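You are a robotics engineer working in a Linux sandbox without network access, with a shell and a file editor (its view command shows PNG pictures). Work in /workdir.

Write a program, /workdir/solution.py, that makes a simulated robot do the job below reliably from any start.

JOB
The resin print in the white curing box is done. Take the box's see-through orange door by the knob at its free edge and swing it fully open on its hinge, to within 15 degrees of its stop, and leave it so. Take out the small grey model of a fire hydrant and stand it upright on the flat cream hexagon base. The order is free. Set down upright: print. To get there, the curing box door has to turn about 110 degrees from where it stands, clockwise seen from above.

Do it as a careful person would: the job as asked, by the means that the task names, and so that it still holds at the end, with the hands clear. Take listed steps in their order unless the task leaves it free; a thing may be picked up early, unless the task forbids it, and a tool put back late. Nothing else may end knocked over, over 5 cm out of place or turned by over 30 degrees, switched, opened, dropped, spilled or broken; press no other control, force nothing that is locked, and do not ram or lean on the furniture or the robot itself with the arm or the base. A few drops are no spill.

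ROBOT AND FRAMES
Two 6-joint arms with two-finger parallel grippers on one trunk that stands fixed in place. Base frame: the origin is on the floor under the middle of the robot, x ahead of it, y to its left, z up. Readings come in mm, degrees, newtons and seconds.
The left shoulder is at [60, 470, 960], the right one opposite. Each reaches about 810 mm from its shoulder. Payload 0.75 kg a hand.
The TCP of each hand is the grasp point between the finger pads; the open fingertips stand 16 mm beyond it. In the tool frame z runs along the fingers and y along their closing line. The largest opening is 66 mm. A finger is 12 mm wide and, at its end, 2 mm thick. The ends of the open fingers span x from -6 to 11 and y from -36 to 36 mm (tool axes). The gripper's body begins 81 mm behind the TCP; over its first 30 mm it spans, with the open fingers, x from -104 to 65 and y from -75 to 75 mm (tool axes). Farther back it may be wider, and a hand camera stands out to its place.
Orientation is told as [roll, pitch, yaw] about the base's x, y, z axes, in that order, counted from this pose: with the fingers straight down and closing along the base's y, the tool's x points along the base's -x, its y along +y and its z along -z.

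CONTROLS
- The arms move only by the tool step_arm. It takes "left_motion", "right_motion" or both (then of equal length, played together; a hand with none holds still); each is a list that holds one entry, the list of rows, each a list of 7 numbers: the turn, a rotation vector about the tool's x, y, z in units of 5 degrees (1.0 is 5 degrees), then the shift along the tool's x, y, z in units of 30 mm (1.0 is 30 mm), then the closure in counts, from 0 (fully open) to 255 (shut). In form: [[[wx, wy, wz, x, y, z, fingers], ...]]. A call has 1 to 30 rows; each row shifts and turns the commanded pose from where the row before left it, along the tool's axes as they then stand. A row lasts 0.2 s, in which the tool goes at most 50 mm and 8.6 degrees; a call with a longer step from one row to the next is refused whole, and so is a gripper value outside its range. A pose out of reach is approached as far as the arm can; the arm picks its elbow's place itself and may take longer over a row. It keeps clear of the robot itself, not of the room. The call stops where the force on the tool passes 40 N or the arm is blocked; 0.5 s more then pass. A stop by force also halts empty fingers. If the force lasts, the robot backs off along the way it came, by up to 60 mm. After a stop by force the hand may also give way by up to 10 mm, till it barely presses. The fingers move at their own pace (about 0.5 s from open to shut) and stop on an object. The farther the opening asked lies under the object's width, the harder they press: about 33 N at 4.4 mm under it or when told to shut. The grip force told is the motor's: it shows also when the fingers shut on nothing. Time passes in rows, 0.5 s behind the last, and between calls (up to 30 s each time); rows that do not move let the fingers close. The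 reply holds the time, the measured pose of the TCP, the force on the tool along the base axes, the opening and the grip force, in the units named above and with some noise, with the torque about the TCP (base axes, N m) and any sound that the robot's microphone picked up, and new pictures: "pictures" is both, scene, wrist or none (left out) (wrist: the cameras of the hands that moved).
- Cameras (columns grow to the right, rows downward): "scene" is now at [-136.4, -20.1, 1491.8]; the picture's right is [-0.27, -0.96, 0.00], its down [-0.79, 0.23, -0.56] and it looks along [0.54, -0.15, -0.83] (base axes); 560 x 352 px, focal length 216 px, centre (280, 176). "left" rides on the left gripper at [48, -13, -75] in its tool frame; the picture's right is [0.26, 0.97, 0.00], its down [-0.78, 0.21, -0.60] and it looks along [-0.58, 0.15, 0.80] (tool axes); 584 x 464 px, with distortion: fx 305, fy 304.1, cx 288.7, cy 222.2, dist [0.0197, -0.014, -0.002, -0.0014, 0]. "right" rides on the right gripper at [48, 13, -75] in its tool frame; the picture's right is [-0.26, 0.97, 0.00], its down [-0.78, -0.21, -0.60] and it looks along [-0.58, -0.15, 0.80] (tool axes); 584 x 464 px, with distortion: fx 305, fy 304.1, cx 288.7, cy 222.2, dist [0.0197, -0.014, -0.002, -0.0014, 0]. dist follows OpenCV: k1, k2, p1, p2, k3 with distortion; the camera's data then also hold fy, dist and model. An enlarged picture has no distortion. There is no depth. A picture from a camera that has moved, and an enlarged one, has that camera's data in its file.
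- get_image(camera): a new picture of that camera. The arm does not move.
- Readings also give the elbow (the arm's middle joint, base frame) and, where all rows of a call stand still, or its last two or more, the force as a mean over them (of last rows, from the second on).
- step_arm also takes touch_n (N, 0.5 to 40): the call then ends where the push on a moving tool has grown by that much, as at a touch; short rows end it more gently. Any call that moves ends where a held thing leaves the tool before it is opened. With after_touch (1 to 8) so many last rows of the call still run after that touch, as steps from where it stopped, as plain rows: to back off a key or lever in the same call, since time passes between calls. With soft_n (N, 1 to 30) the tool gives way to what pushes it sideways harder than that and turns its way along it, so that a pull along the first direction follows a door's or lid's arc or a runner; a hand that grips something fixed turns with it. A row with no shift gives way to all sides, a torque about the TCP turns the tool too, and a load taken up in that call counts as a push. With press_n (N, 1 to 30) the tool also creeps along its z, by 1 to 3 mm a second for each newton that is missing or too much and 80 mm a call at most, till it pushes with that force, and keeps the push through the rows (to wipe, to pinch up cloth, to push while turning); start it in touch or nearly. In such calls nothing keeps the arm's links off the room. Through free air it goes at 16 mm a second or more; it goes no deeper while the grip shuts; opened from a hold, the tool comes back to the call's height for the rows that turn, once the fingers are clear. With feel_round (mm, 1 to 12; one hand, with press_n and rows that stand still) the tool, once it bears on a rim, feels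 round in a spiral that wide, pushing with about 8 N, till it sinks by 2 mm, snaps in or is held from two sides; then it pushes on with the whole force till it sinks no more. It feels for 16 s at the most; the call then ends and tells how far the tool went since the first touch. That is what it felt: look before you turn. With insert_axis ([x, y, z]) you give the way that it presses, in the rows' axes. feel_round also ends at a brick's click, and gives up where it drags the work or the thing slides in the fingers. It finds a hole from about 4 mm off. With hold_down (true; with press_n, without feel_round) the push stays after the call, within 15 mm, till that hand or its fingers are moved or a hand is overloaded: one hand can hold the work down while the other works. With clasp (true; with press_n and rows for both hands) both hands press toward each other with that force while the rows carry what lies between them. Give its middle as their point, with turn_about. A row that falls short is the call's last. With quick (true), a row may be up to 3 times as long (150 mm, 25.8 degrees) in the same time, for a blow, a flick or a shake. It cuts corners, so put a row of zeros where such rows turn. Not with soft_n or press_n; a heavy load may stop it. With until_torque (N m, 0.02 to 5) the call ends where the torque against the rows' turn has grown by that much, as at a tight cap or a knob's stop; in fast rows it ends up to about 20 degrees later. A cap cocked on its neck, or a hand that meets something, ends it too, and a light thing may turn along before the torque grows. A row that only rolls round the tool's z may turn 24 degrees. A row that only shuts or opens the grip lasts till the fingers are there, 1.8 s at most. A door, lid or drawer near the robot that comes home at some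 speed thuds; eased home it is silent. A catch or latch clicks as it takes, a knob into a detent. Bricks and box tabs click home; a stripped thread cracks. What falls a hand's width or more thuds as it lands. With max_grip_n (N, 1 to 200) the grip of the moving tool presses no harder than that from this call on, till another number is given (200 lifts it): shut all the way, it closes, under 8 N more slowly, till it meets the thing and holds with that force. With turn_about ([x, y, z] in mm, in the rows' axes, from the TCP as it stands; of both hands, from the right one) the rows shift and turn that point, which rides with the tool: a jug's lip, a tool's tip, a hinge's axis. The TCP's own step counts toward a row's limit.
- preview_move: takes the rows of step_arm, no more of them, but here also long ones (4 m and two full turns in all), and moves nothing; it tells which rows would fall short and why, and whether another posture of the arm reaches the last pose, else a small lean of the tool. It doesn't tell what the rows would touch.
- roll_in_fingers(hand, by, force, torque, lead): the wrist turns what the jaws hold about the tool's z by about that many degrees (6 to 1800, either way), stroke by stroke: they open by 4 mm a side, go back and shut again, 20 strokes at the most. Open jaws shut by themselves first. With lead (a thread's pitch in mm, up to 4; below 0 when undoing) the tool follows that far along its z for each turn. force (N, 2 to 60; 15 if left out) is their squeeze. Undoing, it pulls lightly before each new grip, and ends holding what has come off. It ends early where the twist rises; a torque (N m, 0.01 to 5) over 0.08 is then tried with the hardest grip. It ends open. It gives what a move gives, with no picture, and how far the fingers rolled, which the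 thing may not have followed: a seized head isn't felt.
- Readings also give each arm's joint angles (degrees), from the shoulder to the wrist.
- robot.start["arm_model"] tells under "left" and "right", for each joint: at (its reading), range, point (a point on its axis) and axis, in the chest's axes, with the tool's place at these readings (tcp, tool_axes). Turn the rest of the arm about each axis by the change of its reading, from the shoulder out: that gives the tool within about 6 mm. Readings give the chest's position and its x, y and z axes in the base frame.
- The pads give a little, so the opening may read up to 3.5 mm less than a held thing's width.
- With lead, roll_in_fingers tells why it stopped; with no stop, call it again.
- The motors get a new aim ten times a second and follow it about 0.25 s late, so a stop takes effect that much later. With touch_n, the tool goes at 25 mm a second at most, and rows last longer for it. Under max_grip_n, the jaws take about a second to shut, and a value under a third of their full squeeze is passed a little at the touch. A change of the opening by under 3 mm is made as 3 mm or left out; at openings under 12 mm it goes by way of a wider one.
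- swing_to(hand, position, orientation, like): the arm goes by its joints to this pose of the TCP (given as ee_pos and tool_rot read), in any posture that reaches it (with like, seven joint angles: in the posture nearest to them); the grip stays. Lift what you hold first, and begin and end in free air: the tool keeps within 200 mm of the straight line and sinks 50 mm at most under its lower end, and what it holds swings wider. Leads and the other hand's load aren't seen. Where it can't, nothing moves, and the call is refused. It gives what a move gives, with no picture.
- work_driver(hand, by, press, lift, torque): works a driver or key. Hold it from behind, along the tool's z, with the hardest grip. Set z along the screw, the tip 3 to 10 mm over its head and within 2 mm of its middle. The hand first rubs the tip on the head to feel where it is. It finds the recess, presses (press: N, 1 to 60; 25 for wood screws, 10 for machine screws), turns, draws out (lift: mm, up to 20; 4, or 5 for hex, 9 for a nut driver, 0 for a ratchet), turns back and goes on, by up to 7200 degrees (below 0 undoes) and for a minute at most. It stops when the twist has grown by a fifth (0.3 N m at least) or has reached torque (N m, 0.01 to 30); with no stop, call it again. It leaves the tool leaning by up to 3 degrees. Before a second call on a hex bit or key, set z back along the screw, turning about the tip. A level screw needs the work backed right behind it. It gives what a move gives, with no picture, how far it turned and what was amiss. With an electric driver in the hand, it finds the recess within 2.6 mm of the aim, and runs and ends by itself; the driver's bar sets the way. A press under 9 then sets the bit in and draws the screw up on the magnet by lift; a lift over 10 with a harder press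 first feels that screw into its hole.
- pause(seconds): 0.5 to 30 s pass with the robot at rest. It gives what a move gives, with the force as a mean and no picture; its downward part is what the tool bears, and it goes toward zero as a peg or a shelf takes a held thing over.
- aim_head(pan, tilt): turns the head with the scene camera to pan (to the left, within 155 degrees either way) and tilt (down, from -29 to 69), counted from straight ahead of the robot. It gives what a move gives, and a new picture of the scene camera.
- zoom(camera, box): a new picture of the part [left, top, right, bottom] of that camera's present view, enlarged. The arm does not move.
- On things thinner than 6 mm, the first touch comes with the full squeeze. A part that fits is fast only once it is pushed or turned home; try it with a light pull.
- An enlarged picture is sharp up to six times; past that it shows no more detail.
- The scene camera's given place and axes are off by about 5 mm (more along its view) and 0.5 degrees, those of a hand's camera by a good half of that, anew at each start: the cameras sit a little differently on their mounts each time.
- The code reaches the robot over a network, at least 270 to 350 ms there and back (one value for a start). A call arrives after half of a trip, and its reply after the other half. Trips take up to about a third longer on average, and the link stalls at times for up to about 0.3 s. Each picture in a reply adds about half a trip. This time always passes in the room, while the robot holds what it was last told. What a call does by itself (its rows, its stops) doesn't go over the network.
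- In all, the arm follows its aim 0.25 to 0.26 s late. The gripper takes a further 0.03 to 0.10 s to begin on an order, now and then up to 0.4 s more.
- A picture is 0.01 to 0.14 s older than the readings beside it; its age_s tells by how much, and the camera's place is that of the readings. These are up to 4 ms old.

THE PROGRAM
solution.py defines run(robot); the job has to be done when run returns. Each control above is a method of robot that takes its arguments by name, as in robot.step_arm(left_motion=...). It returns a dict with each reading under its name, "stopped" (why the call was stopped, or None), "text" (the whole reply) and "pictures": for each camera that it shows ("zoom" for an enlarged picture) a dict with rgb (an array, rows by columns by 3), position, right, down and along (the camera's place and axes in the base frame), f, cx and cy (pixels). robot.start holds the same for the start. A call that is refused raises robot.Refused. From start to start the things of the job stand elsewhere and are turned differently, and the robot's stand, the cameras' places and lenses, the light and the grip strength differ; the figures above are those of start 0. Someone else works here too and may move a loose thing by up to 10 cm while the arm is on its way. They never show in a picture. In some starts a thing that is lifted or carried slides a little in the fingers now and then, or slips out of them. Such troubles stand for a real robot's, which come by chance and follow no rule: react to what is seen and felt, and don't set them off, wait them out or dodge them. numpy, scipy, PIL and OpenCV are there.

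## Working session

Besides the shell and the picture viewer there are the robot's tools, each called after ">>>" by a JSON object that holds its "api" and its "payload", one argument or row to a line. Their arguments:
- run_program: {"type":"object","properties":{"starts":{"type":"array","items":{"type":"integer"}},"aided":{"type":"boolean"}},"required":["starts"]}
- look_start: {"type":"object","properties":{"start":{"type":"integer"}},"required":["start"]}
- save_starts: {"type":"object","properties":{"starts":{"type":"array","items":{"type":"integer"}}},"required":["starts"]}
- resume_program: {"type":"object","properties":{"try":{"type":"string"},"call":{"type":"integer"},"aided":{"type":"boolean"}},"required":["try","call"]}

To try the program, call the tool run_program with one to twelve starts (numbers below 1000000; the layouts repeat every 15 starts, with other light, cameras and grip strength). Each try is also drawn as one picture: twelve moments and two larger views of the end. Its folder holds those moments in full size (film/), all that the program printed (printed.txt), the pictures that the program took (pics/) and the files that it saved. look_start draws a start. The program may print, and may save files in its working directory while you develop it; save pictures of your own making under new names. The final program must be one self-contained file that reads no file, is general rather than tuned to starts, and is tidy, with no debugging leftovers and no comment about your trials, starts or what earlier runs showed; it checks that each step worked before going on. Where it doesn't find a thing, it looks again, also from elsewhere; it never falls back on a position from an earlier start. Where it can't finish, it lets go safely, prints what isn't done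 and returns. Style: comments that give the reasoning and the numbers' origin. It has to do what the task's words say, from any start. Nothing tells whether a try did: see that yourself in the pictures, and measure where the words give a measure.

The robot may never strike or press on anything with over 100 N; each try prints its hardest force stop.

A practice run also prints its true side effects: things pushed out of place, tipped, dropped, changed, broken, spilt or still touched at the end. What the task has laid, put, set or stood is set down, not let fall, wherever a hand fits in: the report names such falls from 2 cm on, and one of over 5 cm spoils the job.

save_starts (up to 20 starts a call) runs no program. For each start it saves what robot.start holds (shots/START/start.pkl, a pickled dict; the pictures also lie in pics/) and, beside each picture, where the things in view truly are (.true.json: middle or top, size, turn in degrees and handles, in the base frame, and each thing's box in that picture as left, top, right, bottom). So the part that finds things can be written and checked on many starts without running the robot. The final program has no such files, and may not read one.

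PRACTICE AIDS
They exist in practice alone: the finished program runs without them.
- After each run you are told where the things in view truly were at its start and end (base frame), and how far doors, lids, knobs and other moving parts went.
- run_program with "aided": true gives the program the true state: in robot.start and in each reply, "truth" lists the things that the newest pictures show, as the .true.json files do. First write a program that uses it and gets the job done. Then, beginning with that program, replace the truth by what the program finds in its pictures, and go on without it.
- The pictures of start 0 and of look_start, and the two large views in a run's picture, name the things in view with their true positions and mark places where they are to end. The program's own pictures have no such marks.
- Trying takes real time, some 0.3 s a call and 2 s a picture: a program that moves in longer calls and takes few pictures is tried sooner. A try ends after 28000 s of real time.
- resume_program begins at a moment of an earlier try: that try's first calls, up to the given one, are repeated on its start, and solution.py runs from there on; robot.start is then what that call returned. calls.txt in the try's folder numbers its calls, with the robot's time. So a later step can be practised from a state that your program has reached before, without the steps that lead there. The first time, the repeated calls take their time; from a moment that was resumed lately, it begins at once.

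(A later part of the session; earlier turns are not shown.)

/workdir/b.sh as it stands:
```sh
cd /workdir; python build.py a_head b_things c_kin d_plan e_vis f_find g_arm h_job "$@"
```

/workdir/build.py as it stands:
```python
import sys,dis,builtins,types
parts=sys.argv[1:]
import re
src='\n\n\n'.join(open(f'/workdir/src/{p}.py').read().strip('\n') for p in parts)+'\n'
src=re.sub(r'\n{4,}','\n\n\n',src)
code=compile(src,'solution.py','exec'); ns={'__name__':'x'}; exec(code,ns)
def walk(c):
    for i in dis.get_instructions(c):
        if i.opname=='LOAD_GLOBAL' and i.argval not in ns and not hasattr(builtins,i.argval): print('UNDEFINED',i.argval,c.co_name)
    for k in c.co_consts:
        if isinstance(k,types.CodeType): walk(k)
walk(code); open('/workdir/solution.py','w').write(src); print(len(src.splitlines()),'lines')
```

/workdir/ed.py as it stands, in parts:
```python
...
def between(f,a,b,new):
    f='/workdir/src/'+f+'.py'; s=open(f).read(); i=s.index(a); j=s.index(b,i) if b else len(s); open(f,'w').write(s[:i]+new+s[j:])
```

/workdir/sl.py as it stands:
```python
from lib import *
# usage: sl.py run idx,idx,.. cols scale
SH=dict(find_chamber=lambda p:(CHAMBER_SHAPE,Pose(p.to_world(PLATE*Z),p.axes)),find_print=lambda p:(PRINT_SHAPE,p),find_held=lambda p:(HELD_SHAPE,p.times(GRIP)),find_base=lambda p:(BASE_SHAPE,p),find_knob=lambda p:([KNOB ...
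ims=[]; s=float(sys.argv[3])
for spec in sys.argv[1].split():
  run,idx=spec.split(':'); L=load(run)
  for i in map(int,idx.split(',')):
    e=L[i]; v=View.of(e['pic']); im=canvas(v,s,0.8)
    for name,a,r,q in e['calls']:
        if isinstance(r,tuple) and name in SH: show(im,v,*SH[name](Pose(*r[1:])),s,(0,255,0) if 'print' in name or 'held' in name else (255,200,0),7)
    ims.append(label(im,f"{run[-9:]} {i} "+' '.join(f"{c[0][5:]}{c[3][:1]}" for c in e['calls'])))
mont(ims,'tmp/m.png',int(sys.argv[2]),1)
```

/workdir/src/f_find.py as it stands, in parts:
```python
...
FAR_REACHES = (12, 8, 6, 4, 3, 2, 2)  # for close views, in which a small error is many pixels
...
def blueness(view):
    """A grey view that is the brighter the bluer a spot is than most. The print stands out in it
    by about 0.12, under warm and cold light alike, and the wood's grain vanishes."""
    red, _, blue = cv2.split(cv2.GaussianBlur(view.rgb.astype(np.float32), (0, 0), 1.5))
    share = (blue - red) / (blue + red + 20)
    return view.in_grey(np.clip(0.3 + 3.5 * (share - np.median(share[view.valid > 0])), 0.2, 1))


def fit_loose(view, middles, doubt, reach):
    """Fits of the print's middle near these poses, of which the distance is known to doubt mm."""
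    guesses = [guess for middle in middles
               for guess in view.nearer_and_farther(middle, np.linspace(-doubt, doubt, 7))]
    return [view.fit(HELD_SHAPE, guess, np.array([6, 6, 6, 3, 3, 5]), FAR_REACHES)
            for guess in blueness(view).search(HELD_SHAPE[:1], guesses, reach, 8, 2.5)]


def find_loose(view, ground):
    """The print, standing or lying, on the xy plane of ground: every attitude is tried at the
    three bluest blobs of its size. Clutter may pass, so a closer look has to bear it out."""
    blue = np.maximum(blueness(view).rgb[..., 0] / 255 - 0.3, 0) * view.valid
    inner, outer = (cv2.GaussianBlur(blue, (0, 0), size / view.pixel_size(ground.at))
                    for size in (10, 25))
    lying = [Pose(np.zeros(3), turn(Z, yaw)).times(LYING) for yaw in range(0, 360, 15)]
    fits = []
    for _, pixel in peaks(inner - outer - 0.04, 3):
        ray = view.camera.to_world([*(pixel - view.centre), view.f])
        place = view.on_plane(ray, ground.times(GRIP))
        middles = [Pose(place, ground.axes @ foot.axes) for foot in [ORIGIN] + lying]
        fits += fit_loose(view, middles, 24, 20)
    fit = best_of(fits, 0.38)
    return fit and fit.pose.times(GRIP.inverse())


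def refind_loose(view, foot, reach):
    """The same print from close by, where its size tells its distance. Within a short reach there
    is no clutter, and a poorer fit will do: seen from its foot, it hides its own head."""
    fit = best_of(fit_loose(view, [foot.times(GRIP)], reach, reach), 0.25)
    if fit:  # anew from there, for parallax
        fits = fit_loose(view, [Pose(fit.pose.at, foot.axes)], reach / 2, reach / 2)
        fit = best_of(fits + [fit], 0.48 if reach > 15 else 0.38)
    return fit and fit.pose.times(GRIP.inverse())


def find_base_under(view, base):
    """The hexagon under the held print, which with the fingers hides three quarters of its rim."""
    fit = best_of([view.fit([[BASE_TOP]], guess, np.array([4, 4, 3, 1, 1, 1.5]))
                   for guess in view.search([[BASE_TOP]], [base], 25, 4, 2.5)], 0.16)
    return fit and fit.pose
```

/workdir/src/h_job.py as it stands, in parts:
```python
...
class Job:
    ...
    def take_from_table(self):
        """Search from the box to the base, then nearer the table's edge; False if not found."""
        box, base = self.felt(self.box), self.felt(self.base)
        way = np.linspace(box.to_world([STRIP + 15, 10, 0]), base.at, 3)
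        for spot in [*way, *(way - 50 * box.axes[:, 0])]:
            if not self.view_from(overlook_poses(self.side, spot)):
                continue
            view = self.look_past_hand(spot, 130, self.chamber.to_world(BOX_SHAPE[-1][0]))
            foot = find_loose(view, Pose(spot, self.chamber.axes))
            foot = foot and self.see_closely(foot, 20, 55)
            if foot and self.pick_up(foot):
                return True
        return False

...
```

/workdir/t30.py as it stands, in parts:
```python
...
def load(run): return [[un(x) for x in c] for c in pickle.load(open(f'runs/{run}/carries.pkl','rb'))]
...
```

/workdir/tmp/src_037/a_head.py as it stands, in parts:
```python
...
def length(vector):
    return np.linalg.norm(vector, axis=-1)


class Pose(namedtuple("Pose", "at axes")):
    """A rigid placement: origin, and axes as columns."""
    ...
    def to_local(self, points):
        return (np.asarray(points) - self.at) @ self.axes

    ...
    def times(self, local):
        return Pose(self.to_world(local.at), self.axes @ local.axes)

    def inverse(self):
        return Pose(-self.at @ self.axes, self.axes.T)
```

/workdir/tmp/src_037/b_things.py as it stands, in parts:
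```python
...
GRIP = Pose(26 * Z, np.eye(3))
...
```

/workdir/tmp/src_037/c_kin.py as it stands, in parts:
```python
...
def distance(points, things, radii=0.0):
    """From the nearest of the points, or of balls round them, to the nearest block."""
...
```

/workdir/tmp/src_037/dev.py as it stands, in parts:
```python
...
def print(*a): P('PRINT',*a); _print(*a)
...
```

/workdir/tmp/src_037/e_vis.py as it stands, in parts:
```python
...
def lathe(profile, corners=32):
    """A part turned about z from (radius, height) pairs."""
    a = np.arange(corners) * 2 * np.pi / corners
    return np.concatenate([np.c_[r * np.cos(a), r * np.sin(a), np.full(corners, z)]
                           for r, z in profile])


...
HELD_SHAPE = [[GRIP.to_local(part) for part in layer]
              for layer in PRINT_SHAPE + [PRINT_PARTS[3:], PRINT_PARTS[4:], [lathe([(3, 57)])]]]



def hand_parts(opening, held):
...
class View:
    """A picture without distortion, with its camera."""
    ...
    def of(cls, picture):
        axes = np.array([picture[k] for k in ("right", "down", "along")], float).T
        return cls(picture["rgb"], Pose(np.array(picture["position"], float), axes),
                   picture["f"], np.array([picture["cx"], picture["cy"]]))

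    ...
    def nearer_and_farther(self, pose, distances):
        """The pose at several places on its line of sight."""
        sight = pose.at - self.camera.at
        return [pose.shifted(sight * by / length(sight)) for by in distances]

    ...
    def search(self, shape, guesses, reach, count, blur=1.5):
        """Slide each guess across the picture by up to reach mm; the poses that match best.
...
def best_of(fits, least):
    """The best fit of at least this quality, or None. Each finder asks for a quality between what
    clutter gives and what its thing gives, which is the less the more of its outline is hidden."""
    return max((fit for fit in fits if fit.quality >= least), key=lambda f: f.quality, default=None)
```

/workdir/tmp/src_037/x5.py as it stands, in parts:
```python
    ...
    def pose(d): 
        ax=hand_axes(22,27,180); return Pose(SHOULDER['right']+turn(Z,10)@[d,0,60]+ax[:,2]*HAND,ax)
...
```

```bash
cd /workdir && grep -n -B14 -A8 "STOPPED" runs/039_start26/dev.txt | cut -c1-200; grep -n -B8 -A3 "does not see the base" runs/039_start1005/dev.txt | cut -c1-200;  python sl.py '039_start19:33,34,51,66 039_start14:30,34,50,36' 4 0.6
```

```text
82-  r #76 t=180.2 [499.2 -34.2 865.1] err [ 0.3 -1.5  0.4] [-0.2  0.  -0.4] F [ -9 -17   4] q [ 58  47  73 -70  51 -79] op 65.7
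83-[24] find_chamber [0.57, 0.53, 0.47] [615.4 -40.4 762.5] moved [  3.9   9.7 -10.6] [4.3 2.9 4.1]
84-[24] find_print [0.18, 0.04] None
85-  r #78 t=183.6 [548.5 -38.  860. ] err [ 0.1 -0.4 -0.5] [ 0.  -0.2  0.4] F [ -9 -10   4] q [ 52  48  69 -67  40 -85] op 65.7
86-[25] find_chamber [0.49, 0.49, 0.49] [615.8 -40.9 763.9] moved [ 0.4 -0.5  1.3] [-0.2  0.1 -2.5]
87-[25] find_print [0.29, 0.22, 0.2] None
88-  r #80 t=186.7 [589.7 -37.6 861.7] err [-0.9 -1.1 -0.2] [-0.2  0.2 -0.2] F [-16 -20   4] q [ 49  55  54 -58  44 -96] op 65.7
89-[26] find_chamber [0.48, 0.32, 0.29] [617.2 -41.  764.5] moved [ 1.4 -0.1  0.6] [ 0.1 -0.7  1.7]
90-[26] find_print [0.75, 0.2, 0.18] [645.6 -52.1 827. ] moved [-0.4 -0.4 -0.1] [-0.2  0.4  0. ]
91-  r #82 t=189.6 [614.3 -56.4 859.5] err [-0.9 -1.4 -2.1] [-0.6  0.3  0.1] F [-2 -1  2] q [ 46  55  55 -59  39 -99] op 65.7
92-[27] find_chamber [0.39, 0.39, 0.31] [617.1 -41.2 765.7] moved [-0.1 -0.2  1.2] [ 0.   1.5 -0.5]
93-[27] find_print [0.76, 0.31, 0.23] [646.3 -52.  826.5] moved [-0.7  0.6 -0.9] [-0.8  1.3 -0. ]
94-   TEXT the right wrist leant on something, up to 5 N
95-  r #84 t=193.8 [642.6 -48.3 848.4] err [-4.1  4.8 -4.1] [-0.1  0.2  0.4] F [-25 -22   3] q [  44   65   38  -49   43 -111] op 65.7
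96:   STOPPED step_arm stopped in row 3 (right hand): the force on the tool passed its limit at 40 N (the readings are from after the stop); the commanded pose is now the measured one
97-   TEXT the right wrist leant on something, up to 6 N
98-   TEXT the right wrist leant on something, up to 7 N
99-  r #86 t=197.4 [643.3 -48.8 847.6] err [-3.4  4.3 -4.9] [-0.2  0.3  0.7] F [ 17  19 -10] q [  44   65   38  -48   43 -111] op 65.7
100-  r #86 t=197.4 [643.3 -48.8 847.6] err [-3.4  4.3 -4.9] [-0.2  0.3  0.7] F [ 17  19 -10] q [  44   65   38  -48   43 -111] op 65.7
101-[28] find_chamber [0.37, 0.37, 0.34] [618.6 -41.2 765.2] moved [ 1.5 -0.1 -0.5] [-2.2  1.2 -1.7]
102-[28] find_print [0.77, 0.25, 0.23] [646.7 -52.7 827. ] moved [-2.1 -2.1  1.2] [ 1.6 -2.  -0. ]
103-   TEXT the right wrist leant on something, up to 8 N
104-  r #88 t=201.1 [646.8 -56.3 839.1] err [ -0.8  -3.4 -13.9] [-0.5  1.1 -0.4] F [-25 -24   2] q [  44   69   29  -45   50 -116] op 65.7
117-plan_carry (np.float64(69.71681492353477), 41.0) 0.8
118-   TRUE hydrant prin [637.0, -288.0, 837.0] [-167.2 -308.4   77. ] tilt 3 yaw 172.0
119-  r #104 t=274.3 [ 618.2 -282.3  833.7] err [-2.8  1.  -1.9] [-0.3 -0.1  0.6] F [-20   0   4] q [   5   46   77 -120  -51  -69] op 34.6
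120-[38] find_held [0.65] [ 621.6 -281.9  799.9] moved [-0.3  0.2 -0.4] [-0.3  0.1 -1.7]
121-[39] find_base [0.27] None
122-   TRUE hydrant prin [637.0, -287.0, 890.0] [-166.5 -307.7  130. ] tilt 3 yaw 172.0
123-  r #107 t=278.0 [ 618.7 -282.3  886.5] err [ 0.5 -0.   2.8] [-0.1 -0.   0.1] F [  2   0 -10] q [   5   41   75 -124  -55  -62] op 34.6
124-[40] find_base [] None
125:PRINT Trouble: the hand does not see the base.
126-plan_aside [ 512.4 -145.7  792.5] head 50 tilt 41 camtop True foot towards -130 q [ 30.  33. 105. -72. -16. -89.] 0.9
127-   TRUE hydrant prin [530.0, -157.0, 823.0] [-153.1 -139.9   63. ] tilt 5 yaw 152.0
128-  r #109 t=283.8 [ 512.1 -145.5  825.6] err [-0.3  0.2 -1.9] [-0.2  0.3  0.3] F [ 12   6 -10] q [ 30  33 105 -73 -16 -88] op 34.6
```

View /workdir/tmp/m.png

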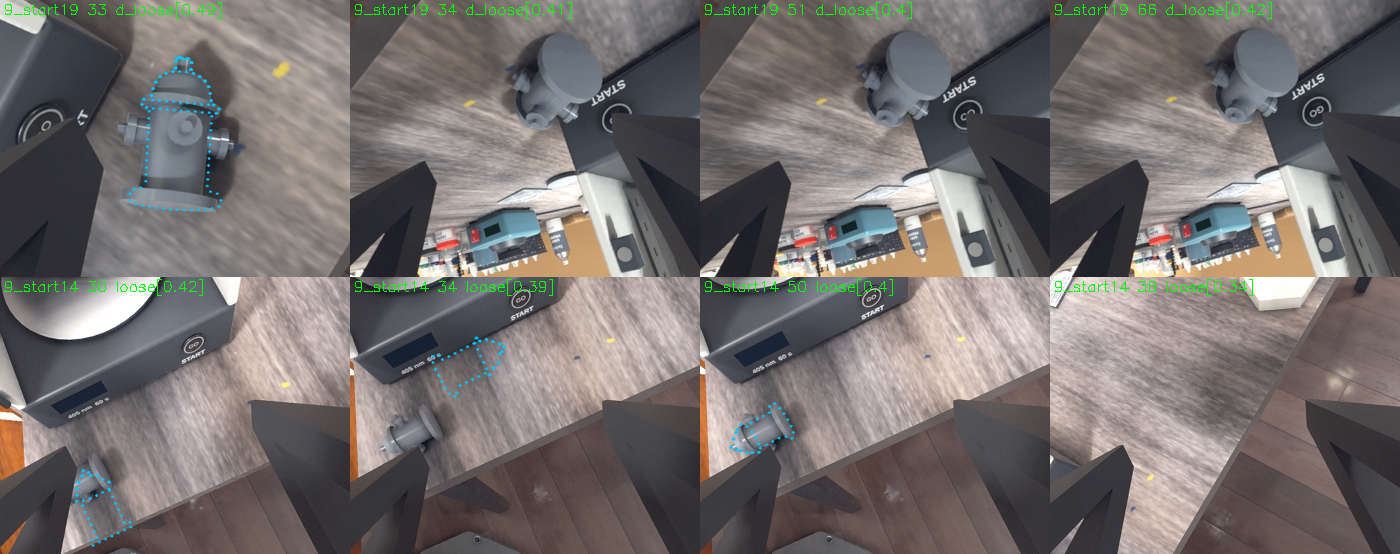

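```bash
cd /workdir && cat > /tmp/e.py <<'E'
import sys; sys.path.insert(0,'/workdir'); from ed import *
sub('e_vis','''[lathe([(3, 57)])]]]


''','''[lathe([(3, 57)])]]]
SOLE_SHAPE = [HELD_SHAPE[0], HELD_SHAPE[0][:1]]  # seen from its foot, which then hides the head

''')
between('f_find','def fit_loose','def find_loose','''def fit_loose(view, middles, doubt, reach):
    """Fits of the print's middle near these poses, of which the distance is known to doubt mm."""
    def shape(middle):
        eye = middle.to_local(view.camera.at)
        return SOLE_SHAPE if eye[2] < -0.4 * length(eye) else HELD_SHAPE

    guesses = [guess for middle in middles
               for guess in view.nearer_and_farther(middle, np.linspace(-doubt, doubt, 7))]
    return [view.fit(shape(guess), guess, np.array([6, 6, 6, 3, 3, 5]), FAR_REACHES)
            for guess in blueness(view).search(HELD_SHAPE[:1], guesses, reach, 8, 2.5)]


''')
between('f_find','def refind_loose','def find_base_under','''def refind_loose(view, foot, reach):
    """The same print from close by, where its size tells its distance."""
    fit = best_of(fit_loose(view, [foot.times(GRIP)], reach, reach), 0.25)
    if fit:  # anew from there, for parallax
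        fits = fit_loose(view, [Pose(fit.pose.at, foot.axes)], reach / 2, reach / 2)
        fit = best_of(fits + [fit], 0.46)
    return fit and fit.pose.times(GRIP.inverse())


''')
sub('h_job','''        """Search from the box to the base, then nearer the table's edge; False if not found."""''','''        """Search from the box to the base, then by the hinge and nearer the table's edge; False if
        it is not found."""''')
sub('h_job','for spot in [*way, *(way - 50 * box.axes[:, 0])]:','for spot in [*way, way[0] + 70 * box.axes[:, 1], *(way - 50 * box.axes[:, 0])]:')
E
python /tmp/e.py; sed -n 30,42p src/e_vis.py; cat > t39.py <<'E'
from lib import *
for run in sys.argv[1:]:
    L=load(run); s=''; n=0
    for i,e in enumerate(L):
        for name,a,r,q in e['calls']:
            if name=='refind_loose' and n<22:
                v=View.of(e['pic']); foot=Pose(*a[0][1:]); eye=foot.times(GRIP).to_local(v.camera.at)
                if eye[2]<-0.3*length(eye):
                    n+=1; f=refind_loose(v,foot,max(a[1],40) if a[1]==25 else a[1]); s+=f" {i}({eye[2]/length(eye):.1f}):{q[0]}>{Q[0]}"
    print(run,s,flush=True)
E
(python t39.py 039_start19 038_start37 037_start43 039_start14 > /tmp/a.txt & python t39.py 037_start1005 038_start14 038_start43 038_start1005 037_start103 037_start47 039_start43 >/tmp/b.txt; wait); cat /tmp/a.txt /tmp/b.txt; python sl.py '039_start1005:37,38,39,40' 4 0.6
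```

```text
PRINT_PARTS = [lathe(profile) for profile in PRINT_PROFILES]
PRINT_POINTS = np.concatenate(PRINT_PARTS)
PRINT_SHAPE = [PRINT_PARTS, PRINT_PARTS[2:]]
# Between the fingers it is seen nearly from above, where nut and dome tell most of its lean.
# This shape's frame stands where the fingers hold it.
HELD_SHAPE = [[GRIP.to_local(part) for part in layer]
              for layer in PRINT_SHAPE + [PRINT_PARTS[3:], PRINT_PARTS[4:], [lathe([(3, 57)])]]]
SOLE_SHAPE = [HELD_SHAPE[0], HELD_SHAPE[0][:1]]  # seen from its foot, which then hides the head


def hand_parts(opening, held):
    """The two fingers, and the print if they hold it, in the tool's frame."""
    finger = np.r_[cuboid(-6, 9, 0, 3, 15, 15), cuboid(-20, 20, 3, 22, -45, -45)] + opening / 2 * Y
039_start19  34(-0.6):0.41>0.68 37(-0.7):0.31>0.29 51(-0.6):0.4>0.63 66(-0.6):0.42>0.69 82(-0.6):0.43>0.68 85(-0.3):0.57>0.57 86(-0.7):0.47>0.77 99(-0.6):0.41>0.66 114(-0.6):0.41>0.66 136(-0.5):0.41>0.6 148(-0.6):0.43>0.66 163(-0.6):0.43>0.66 166(-0.3):0.29>0.29 196(-0.6):0.45>0.7
038_start37  34(-0.5):0.58>0.82 35(-0.6):0.62>0.84 36(-0.6):0.57>0.85 82(-0.8):0.17>0.22
037_start43  60(-0.4):0.62>0.62 76(-0.3):0.59>0.59
039_start14  68(-0.3):0.59>0.59 69(-0.4):0.61>0.79 70(-0.5):0.63>0.86
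037_start1005  32(-0.7):0.57>0.82 33(-0.8):0.44>0.63 36(-0.3):0.6>0.62 37(-0.7):0.57>0.8 38(-0.8):0.42>0.66 53(-0.3):0.61>0.61 54(-0.7):0.55>0.76 55(-0.8):0.42>0.66 71(-0.3):0.62>0.62 72(-0.7):0.57>0.77 73(-0.8):0.39>0.62 87(-0.3):0.62>0.62 88(-0.7):0.55>0.78 89(-0.7):0.55>0.83 90(-0.8):0.52>0.82 91(-0.8):0.52>0.86
038_start14  43(-0.4):0.58>0.58 55(-0.4):0.66>0.88 56(-0.7):0.56>0.87 57(-0.7):0.54>0.85 58(-0.8):0.57>0.86 59(-0.9):0.56>0.88 70(-0.4):0.57>0.57
038_start43 
038_start1005 
037_start103 
037_start47  35(-0.4):0.65>0.64 36(-0.4):0.59>0.79 37(-0.5):0.63>0.82 38(-0.5):0.62>0.81
039_start43 
```

View /workdir/tmp/m.png

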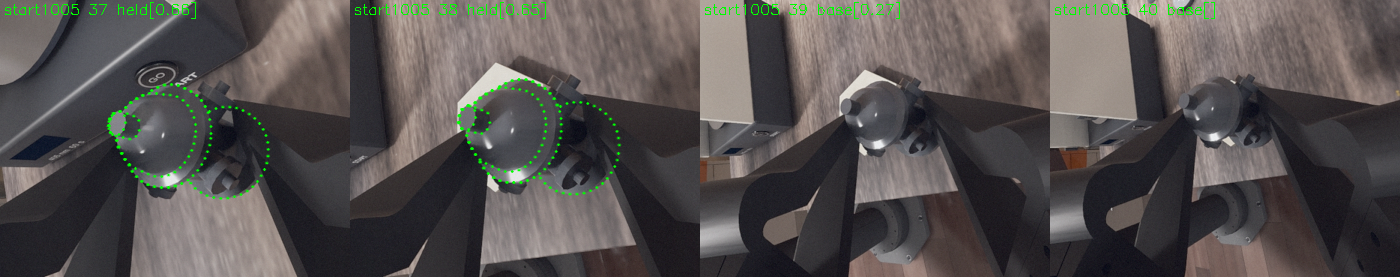

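```bash
cd /workdir && sh b.sh dev x9
```

```text
1739 lines
```

>>> {"api": "run_program", "payload": {
  "starts": [19,14,21,25,17,16],
  "aided": true
}}

```text
start 19: the program ran to its end; ended at 435 s after 169 calls; force stops 0; side effects: none; picture: runs/040_start19/film.png
truly, at the start (base frame, mm): curing box door middle [438.0, 8.0, 906.0], turned to 0.0 degrees (shut 0.0, open 110.0); hydrant print middle [472.0, 51.0, 851.0], turned 45.0 degrees; bare hexagon base middle [669.0, -267.0, 767.0], turned -21.0 degrees; curing box middle [509.0, 84.0, 877.0], turned 45.0 degrees
truly, at the end (base frame, mm): curing box door middle [274.0, 33.0, 906.0], turned to 107.0 degrees (shut 0.0, open 110.0); hydrant print middle [671.0, -268.0, 802.0], turned 2.0 degrees; bare hexagon base middle [669.0, -267.0, 767.0], turned -21.0 degrees
truly, parts that move: curing box door turns from 0 (shut) to 110 (open) degrees: 0 at the start, 0 to 107 on the way, 107 at the end; start key slides from 0 (shut) to 2 (open) mm: -0 at the start, -0 to -0 on the way, -0 at the end; shaker switch turns from -9 (shut) to 9 (open) degrees: -9 at the start, -9 to -9 on the way, -9 at the end; shaker cup slides from 0 (shut) to 4 (open) mm: -0 at the start, -0 to -0 on the way, -0 at the end; turntable switch turns from -9 (shut) to 9 (open) degrees: -9 at the start, -9 to -9 on the way, -9 at the end; curing plate turns from 0 (shut) to 360 (open) degrees: 0.1 at the start, 0.1 to 1.6 on the way, 1.6 at the end
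Trouble: the print has slipped out.
Trouble: the right arm stopped in row 11 (right hand): the held thing left the tool; the commanded pose is now the measured one.
The door is open.
The print stands on the base.

start 14: the program ran to its end; ended at 468 s after 175 calls; force stops 5, the hardest at 40 N; side effects: none; picture: runs/040_start14/film.png
truly, at the start (base frame, mm): curing box door middle [473.0, -27.0, 906.0], turned to 0.0 degrees (shut 0.0, open 110.0); bare hexagon base middle [693.0, -337.0, 767.0], turned -106.0 degrees; curing box middle [544.0, 49.0, 877.0], turned 45.0 degrees; start key middle [516.0, -64.0, 793.0], slid to -0.0 (shut 0.0, open 2.0)
truly, at the end (base frame, mm): curing box door middle [312.0, -7.0, 906.0], turned to 105.3 degrees (shut 0.0, open 110.0); hydrant print middle [695.0, -337.0, 802.0], turned 134.0 degrees; bare hexagon base middle [693.0, -337.0, 767.0], turned -106.0 degrees
truly, parts that move: curing box door turns from 0 (shut) to 110 (open) degrees: 0 at the start, 0 to 105.3 on the way, 105.3 at the end; start key slides from 0 (shut) to 2 (open) mm: -0 at the start, -0 to -0 on the way, -0 at the end; shaker switch turns from -9 (shut) to 9 (open) degrees: -9 at the start, -9 to -9 on the way, -9 at the end; shaker cup slides from 0 (shut) to 4 (open) mm: -0 at the start, -0 to -0 on the way, -0 at the end; turntable switch turns from -9 (shut) to 9 (open) degrees: -9 at the start, -9 to -9 on the way, -9 at the end; curing plate turns from 0 (shut) to 360 (open) degrees: -0.3 at the start, -0.4 to 1.3 on the way, 1.3 at the end
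Trouble: the print has slipped out.
Trouble: the right arm stopped in row 3 (right hand): the force on the tool passed its limit at 40 N (the readings are from after the stop); the commanded pose is now the measured one.
The door is open.
The print stands on the base.

start 21: the program ran to its end; ended at 569 s after 230 calls; force stops 0; side effects: none; picture: runs/040_start21/film.png
truly, at the start (base frame, mm): curing box door middle [465.0, -104.0, 906.0], turned to 0.0 degrees (shut 0.0, open 110.0); bare hexagon base middle [506.0, -349.0, 767.0], turned 138.0 degrees; start key middle [470.0, -160.0, 793.0], slid to -0.0 (shut 0.0, open 2.0); parcel scale tare button middle [565.0, 1002.0, 929.0], slid to -0.0 (shut 0.0, open 2.0); shaker cup middle [730.0, -485.0, 841.0], slid to -0.0 (shut 0.0, open 4.0); shaker switch middle [672.0, -511.0, 791.0], turned to -9.0 degrees (shut -9.0, open 9.0); unpainted plaque middle [665.0, -370.0, 762.0], turned -84.0 degrees; pot lid middle [654.0, -573.0, 791.0], turned -90.0 degrees; curing box middle [570.0, -100.0, 877.0], turned 0.0 degrees
truly, at the end (base frame, mm): curing box door middle [368.0, 32.0, 906.0], turned to 107.3 degrees (shut 0.0, open 110.0); hydrant print middle [507.0, -347.0, 802.0], turned 26.0 degrees; bare hexagon base middle [506.0, -349.0, 767.0], turned 138.0 degrees; start key middle [469.0, -159.0, 793.0], slid to -0.0 (shut 0.0, open 2.0); curing box middle [569.0, -99.0, 877.0], turned 0.0 degrees
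truly, parts that move: curing box door turns from 0 (shut) to 110 (open) degrees: 0 at the start, 0 to 107.3 on the way, 107.3 at the end; start key slides from 0 (shut) to 2 (open) mm: -0 at the start, -0 to -0 on the way, -0 at the end; parcel scale tare button slides from 0 (shut) to 2 (open) mm: -0 at the start, -0 to -0 on the way, -0 at the end; shaker cup slides from 0 (shut) to 4 (open) mm: -0 at the start, -0 to -0 on the way, -0 at the end; shaker switch turns from -9 (shut) to 9 (open) degrees: -9 at the start, -9 to -9 on the way, -9 at the end; turntable switch turns from -9 (shut) to 9 (open) degrees: -9 at the start, -9 to -9 on the way, -9 at the end; curing plate turns from 0 (shut) to 360 (open) degrees: 0.2 at the start, 0.2 to 0.5 on the way, 0.5 at the end
Trouble: the print has slipped out.
The door is open.
The print stands on the base.

start 25: the program ran to its end; ended at 1758 s after 512 calls; force stops 0; side effects: fresh hydrant tipped; fresh hydrant was dropped, not set down; picture: runs/040_start25/film.png
truly, at the start (base frame, mm): curing box door middle [473.0, 43.0, 906.0], turned to 0.0 degrees (shut 0.0, open 110.0); bare hexagon base middle [624.0, -184.0, 767.0], turned 25.0 degrees; curing box middle [544.0, 120.0, 877.0], turned 45.0 degrees
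truly, at the end (base frame, mm): curing box door middle [310.0, 66.0, 906.0], turned to 106.1 degrees (shut 0.0, open 110.0); hydrant print middle [316.0, 98.0, 776.0], turned 167.0 degrees; bare hexagon base middle [624.0, -184.0, 767.0], turned 25.0 degrees
truly, parts that move: curing box door turns from 0 (shut) to 110 (open) degrees: 0 at the start, 0 to 106.4 on the way, 106.1 at the end; start key slides from 0 (shut) to 2 (open) mm: -0 at the start, -0 to -0 on the way, -0 at the end; shaker switch turns from -9 (shut) to 9 (open) degrees: -9 at the start, -9 to -9 on the way, -9 at the end; shaker cup slides from 0 (shut) to 4 (open) mm: -0 at the start, -0 to -0 on the way, -0 at the end; turntable switch turns from -9 (shut) to 9 (open) degrees: -9 at the start, -9 to -9 on the way, -9 at the end; curing plate turns from 0 (shut) to 360 (open) degrees: 0 at the start, -1.1 to 0.1 on the way, -0.8 at the end
Trouble: the print has slipped out.
Trouble: the print is not to be seen.
Trouble: the print is not to be seen.
Trouble: the print is not to be seen.
Trouble: the print is not to be seen.
Trouble: the print is not to be seen.
Trouble: the print is not to be seen.
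Trouble: the print is not to be seen.
Trouble: the print is not to be seen.
Trouble: the print is not to be seen.
Trouble: the print is not to be seen.
Trouble: the print is not to be seen.
The door is open.
Not done: the print has not been seen standing on the base.

start 17: the program ran to its end; ended at 342 s after 154 calls; force stops 0; side effects: none; picture: runs/040_start17/film.png
truly, at the start (base frame, mm): curing box door middle [465.0, -4.0, 906.0], turned to 0.0 degrees (shut 0.0, open 110.0); bare hexagon base middle [512.0, -172.0, 767.0], turned -169.0 degrees; curing box middle [570.0, 0.0, 877.0], turned 0.0 degrees; rough round base middle [660.0, -195.0, 764.0], turned 0.0 degrees; unpainted plaque middle [665.0, -270.0, 762.0], turned -84.0 degrees; shaker switch middle [672.0, -411.0, 791.0], turned to -9.0 degrees (shut -9.0, open 9.0); shaker cup middle [730.0, -385.0, 841.0], slid to -0.0 (shut 0.0, open 4.0); bell print middle [735.0, -115.0, 782.0], turned 20.0 degrees
truly, at the end (base frame, mm): curing box door middle [365.0, 123.0, 906.0], turned to 104.0 degrees (shut 0.0, open 110.0); hydrant print middle [511.0, -179.0, 802.0], turned -123.0 degrees; bare hexagon base middle [512.0, -172.0, 767.0], turned -169.0 degrees
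truly, parts that move: curing box door turns from 0 (shut) to 110 (open) degrees: 0 at the start, 0 to 104 on the way, 104 at the end; shaker switch turns from -9 (shut) to 9 (open) degrees: -9 at the start, -9 to -9 on the way, -9 at the end; shaker cup slides from 0 (shut) to 4 (open) mm: -0 at the start, -0 to -0 on the way, -0 at the end; start key slides from 0 (shut) to 2 (open) mm: -0 at the start, -0 to -0 on the way, -0 at the end; turntable switch turns from -9 (shut) to 9 (open) degrees: -9 at the start, -9 to -9 on the way, -9 at the end; curing plate turns from 0 (shut) to 360 (open) degrees: -0.2 at the start, -0.2 to 0.2 on the way, -0.2 at the end
Trouble: the print has slipped out.
The door is open.
The print stands on the base.

start 16: the program ran to its end; ended at 590 s after 198 calls; force stops 0; side effects: none; picture: runs/040_start16/film.png
truly, at the start (base frame, mm): curing box door middle [509.0, -63.0, 906.0], turned to 0.0 degrees (shut 0.0, open 110.0); bare hexagon base middle [725.0, -289.0, 767.0], turned -119.0 degrees; curing box middle [580.0, 14.0, 877.0], turned 45.0 degrees
truly, at the end (base frame, mm): curing box door middle [346.0, -39.0, 906.0], turned to 106.2 degrees (shut 0.0, open 110.0); hydrant print middle [725.0, -290.0, 802.0], turned 125.0 degrees; bare hexagon base middle [725.0, -289.0, 767.0], turned -119.0 degrees
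truly, parts that move: curing box door turns from 0 (shut) to 110 (open) degrees: 0 at the start, 0 to 106.2 on the way, 106.2 at the end; start key slides from 0 (shut) to 2 (open) mm: -0 at the start, -0 to -0 on the way, -0 at the end; shaker switch turns from -9 (shut) to 9 (open) degrees: -9 at the start, -9 to -9 on the way, -9 at the end; shaker cup slides from 0 (shut) to 4 (open) mm: -0 at the start, -0 to -0 on the way, -0 at the end; turntable switch turns from -9 (shut) to 9 (open) degrees: -9 at the start, -9 to -9 on the way, -9 at the end; curing plate turns from 0 (shut) to 360 (open) degrees: 0 at the start, -2.9 to 0.2 on the way, -2.9 at the end; turntable platter turns from 0 (shut) to 360 (open) degrees: -0 at the start, -0 to -0 on the way, -0 at the end
The print is not where it stood; backing out to look again.
Trouble: the print has slipped out.
The door is open.
The print stands on the base.
```

```bash
cd /workdir; grep -n -B3 -A2 "STOPPED" runs/040_start14/dev.txt | cut -c1-180; grep -E "TRUE hydr" runs/040_start25/dev.txt | head; grep -E "TRUE hydr|plan_pick" runs/040_start14/dev.txt | head -12 | cut -c1-160
```

```text
124-   TEXT the right wrist leant on something, up to 12 N
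125-  r #113 t=294.6 [444.1 -81.6 830.1] err [ 0.3 -2.4 -6.2] [-0.5  0.3 -0.4] F [-24 -28  -2] q [ 48  63  32  -8  99 -29] op 66.0
126-   TRUE curing box [545.0, 50.0, 878.0] [  0.   0. 118.] tilt 0 yaw 45.0
127:   STOPPED step_arm stopped in row 5 (right hand): the force on the tool passed its limit at 40 N (the readings are from after the stop); the commanded pose is now the measured
128-   TEXT the right wrist leant on something, up to 9 N
129:   STOPPED step_arm stopped in row 4 (right hand): the force on the tool passed its limit at 40 N (the readings are from after the stop); the commanded pose is now the measured
130-   TEXT the right wrist leant on something, up to 10 N
131:   STOPPED step_arm stopped in row 4 (right hand): the force on the tool passed its limit at 40 N (the readings are from after the stop); the commanded pose is now the measured
132-   TEXT the right wrist leant on something, up to 11 N
133:   STOPPED step_arm stopped in row 3 (right hand): the force on the tool passed its limit at 40 N (the readings are from after the stop); the commanded pose is now the measured
134-   TEXT the right wrist leant on something, up to 12 N
135-  r #117 t=300.8 [437.  -88.1 830.9] err [  89.5  407.9 -253. ] [-14.2  32.   46.6] F [-24 -27  -3] q [ 48  59  39  -7  96 -29] op 66.0
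--
137-  r #117 t=300.8 [437.  -88.1 830.9] err [  89.5  407.9 -253. ] [-14.2  32.   46.6] F [-24 -27  -3] q [ 48  59  39  -7  96 -29] op 66.0
138-  r #117 t=300.8 [437.  -88.1 830.9] err [  89.5  407.9 -253. ] [-14.2  32.   46.6] F [-24 -27  -3] q [ 48  59  39  -7  96 -29] op 66.0
139-PRINT Trouble: the right arm stopped in row 3 (right hand): the force on the tool passed its limit at 40 N (the readings are from after the stop); the commanded pose is now the
140:   STOPPED step_arm stopped in row 3 (right hand): the force on the tool passed its limit at 40 N (the readings are from after the stop); the commanded pose is now the measured
141-   TEXT the right wrist leant on something, up to 8 N
142-   TEXT the right wrist leant on something, up to 7 N
   TRUE hydrant prin [507.0, 86.0, 851.0] [-49.5   1.4  91. ] tilt 0 yaw 45.0
   TRUE hydrant prin [509.0, 84.0, 854.0] [-49.5  -1.4  94. ] tilt 0 yaw 46.0
   TRUE hydrant prin [436.0, 15.0, 860.0] [-149.9    1.4  100. ] tilt 0 yaw 46.0
   TRUE hydrant prin [316.0, 98.0, 776.0] [-176.1  145.    16. ] tilt 91 yaw 167.0
   TRUE hydrant prin [508.0, 15.0, 851.0] [-50.2   2.1  91. ] tilt 0 yaw 45.0
   TRUE hydrant prin [513.0, 11.0, 852.0] [-49.5  -4.2  92. ] tilt 0 yaw 46.0
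   TRUE hydrant prin [446.0, -58.0, 859.0] [-145.7   -5.7   99. ] tilt 1 yaw 46.0
   TRUE hydrant prin [473.0, -83.0, 778.0] [-144.2  -42.4   18. ] tilt 95 yaw 77.0
plan_pick [481.7 -89.5 787.9] head 17 tilt 75 camtop True foot towards 167 stands False q [  46.   35.   76.   -9.   57. -148.] 2.3
   TRUE hydrant prin [471.0, -85.0, 778.0] [-147.1  -42.4   18. ] tilt 96 yaw 92.0
   TRUE hydrant prin [473.0, -86.0, 815.0] [-146.4  -44.5   55. ] tilt 96 yaw 92.0
   TRUE hydrant prin [462.0, -92.0, 812.0] [-158.4  -41.    52. ] tilt 101 yaw 30.0
   TRUE hydrant prin [440.0, -98.0, 816.0] [-178.2  -29.7   56. ] tilt 95 yaw -24.0
   TRUE hydrant prin [440.0, -97.0, 791.0] [-177.5  -29.    31. ] tilt 95 yaw -24.0
   TRUE hydrant prin [440.0, -97.0, 780.0] [-177.5  -29.    20. ] tilt 95 yaw -23.0
   TRUE hydrant prin [442.0, -96.0, 780.0] [-175.4  -29.7   20. ] tilt 96 yaw -25.0
```

```bash
cd /workdir && sed -n 108,150p runs/040_start14/dev.txt | cut -c1-200
```

```text
[35] find_held [0.6, 0.43, 0.31] [441.5 -90.1 775.4] moved [-2.7 -8.7  0.4] [ 3.   0.4 15.3]
   TRUE hydrant prin [473.0, -86.0, 815.0] [-146.4  -44.5   55. ] tilt 96 yaw 92.0
  r #104 t=268.5 [469.9 -86.8 816. ] err [ 1.4 -0.   2.7] [-0.3 -0.3  0.4] F [ 0 -1 -9] q [  46   42   74  -10   51 -146] op 32.0
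[36] find_held [0.67] [442.9 -90.4 813.1] moved [-0.1 -0.1  0.1] [1.1 0.3 0. ]
plan_aside [438.  -96.  778.2] head -105 tilt 74 camtop True foot towards 65 q [ 47.  58.  45.  -7.  91. -30.] 1.0
   TRUE hydrant prin [462.0, -92.0, 812.0] [-158.4  -41.    52. ] tilt 101 yaw 30.0
   TRUE hydrant prin [440.0, -98.0, 816.0] [-178.2  -29.7   56. ] tilt 95 yaw -24.0
  r #108 t=284.7 [437.8 -97.  811.6] err [-0.2 -1.  -1.6] [-0.5 -0.2  0.2] F [-19 -22   2] q [ 48  58  45  -8  91 -29] op 28.8
   TRUE hydrant prin [440.0, -97.0, 791.0] [-177.5  -29.    31. ] tilt 95 yaw -24.0
  r #109 t=286.4 [438.3 -97.  786.9] err [ 0.3 -1.  -1.3] [-0.3 -0.3  0.3] F [0 0 5] q [ 47  60  46  -8  88 -29] op 28.8
   TRUE hydrant prin [440.0, -97.0, 780.0] [-177.5  -29.    20. ] tilt 95 yaw -23.0
  r #110 t=288.0 [438.2 -96.9 775.7] err [ 0.2 -0.9 -0.5] [-0.7  0.1  0. ] F [-17 -18   6] q [ 47  61  45  -8  88 -29] op 28.8
   TRUE hydrant prin [442.0, -96.0, 780.0] [-175.4  -29.7   20. ] tilt 96 yaw -25.0
  r #111 t=289.5 [439.8 -95.1 776.2] err [1.8 0.9 3. ] [-0.  -0.5 -0.1] F [12 13 -7] q [ 47  61  45  -8  87 -29] op 28.8
   TRUE hydrant prin [454.0, -99.0, 778.0] [-169.   -40.3   18. ] tilt 95 yaw -22.0
   TRUE curing box [547.0, 51.0, 880.0] [  0.   0. 120.] tilt 1 yaw 45.0
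   TEXT the right wrist leant on something, up to 12 N
  r #113 t=294.6 [444.1 -81.6 830.1] err [ 0.3 -2.4 -6.2] [-0.5  0.3 -0.4] F [-24 -28  -2] q [ 48  63  32  -8  99 -29] op 66.0
   TRUE curing box [545.0, 50.0, 878.0] [  0.   0. 118.] tilt 0 yaw 45.0
   STOPPED step_arm stopped in row 5 (right hand): the force on the tool passed its limit at 40 N (the readings are from after the stop); the commanded pose is now the measured one
   TEXT the right wrist leant on something, up to 9 N
   STOPPED step_arm stopped in row 4 (right hand): the force on the tool passed its limit at 40 N (the readings are from after the stop); the commanded pose is now the measured one
   TEXT the right wrist leant on something, up to 10 N
   STOPPED step_arm stopped in row 4 (right hand): the force on the tool passed its limit at 40 N (the readings are from after the stop); the commanded pose is now the measured one
   TEXT the right wrist leant on something, up to 11 N
   STOPPED step_arm stopped in row 3 (right hand): the force on the tool passed its limit at 40 N (the readings are from after the stop); the commanded pose is now the measured one
   TEXT the right wrist leant on something, up to 12 N
  r #117 t=300.8 [437.  -88.1 830.9] err [  89.5  407.9 -253. ] [-14.2  32.   46.6] F [-24 -27  -3] q [ 48  59  39  -7  96 -29] op 66.0
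  r #117 t=300.8 [437.  -88.1 830.9] err [  89.5  407.9 -253. ] [-14.2  32.   46.6] F [-24 -27  -3] q [ 48  59  39  -7  96 -29] op 66.0
  r #117 t=300.8 [437.  -88.1 830.9] err [  89.5  407.9 -253. ] [-14.2  32.   46.6] F [-24 -27  -3] q [ 48  59  39  -7  96 -29] op 66.0
  r #117 t=300.8 [437.  -88.1 830.9] err [  89.5  407.9 -253. ] [-14.2  32.   46.6] F [-24 -27  -3] q [ 48  59  39  -7  96 -29] op 66.0
PRINT Trouble: the right arm stopped in row 3 (right hand): the force on the tool passed its limit at 40 N (the readings are from after the stop); the commanded pose is now the measured one.
   STOPPED step_arm stopped in row 3 (right hand): the force on the tool passed its limit at 40 N (the readings are from after the stop); the commanded pose is now the measured one
   TEXT the right wrist leant on something, up to 8 N
   TEXT the right wrist leant on something, up to 7 N
  r #120 t=311.7 [ 350.5 -498.3 1083.6] err [ 0.3 -2.6 -1.2] [ 0.6 -0.3 -0.3] F [12  2  8] q [ -1 -26 114  -7  72 -26] op 66.0
  r #120 t=311.7 [ 350.5 -498.3 1083.6] err [ 0.3 -2.6 -1.2] [ 0.6 -0.3 -0.3] F [12  2  8] q [ -1 -26 114  -7  72 -26] op 66.0
[37] refind_box [0.84, 0.84, 0.84] [545.8  44.6 772.1] moved [-0.   0.  -0.1] [0. 0. 0.]
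[37] find_door [0.57, 0.54, 0.53] 107.24601723587914
[38] find_base [0.88, 0.88, 0.87] [ 701.9 -343.3  769.4] moved [ 131.9 -263.3   -2.7] up [0. 0.]
[39] find_base [0.75, 0.75, 0.75] [ 692.5 -339.7  777.6] moved [-9.5  3.7  8.2] up [0. 0.]
[40] find_print [0.28, 0.28, 0.25] None
plan_reach [ 0.  0. 26.] head -6 tilt 27 camtop True q [  50.   28.  113. -158.   26.  -15.] 1.5
```

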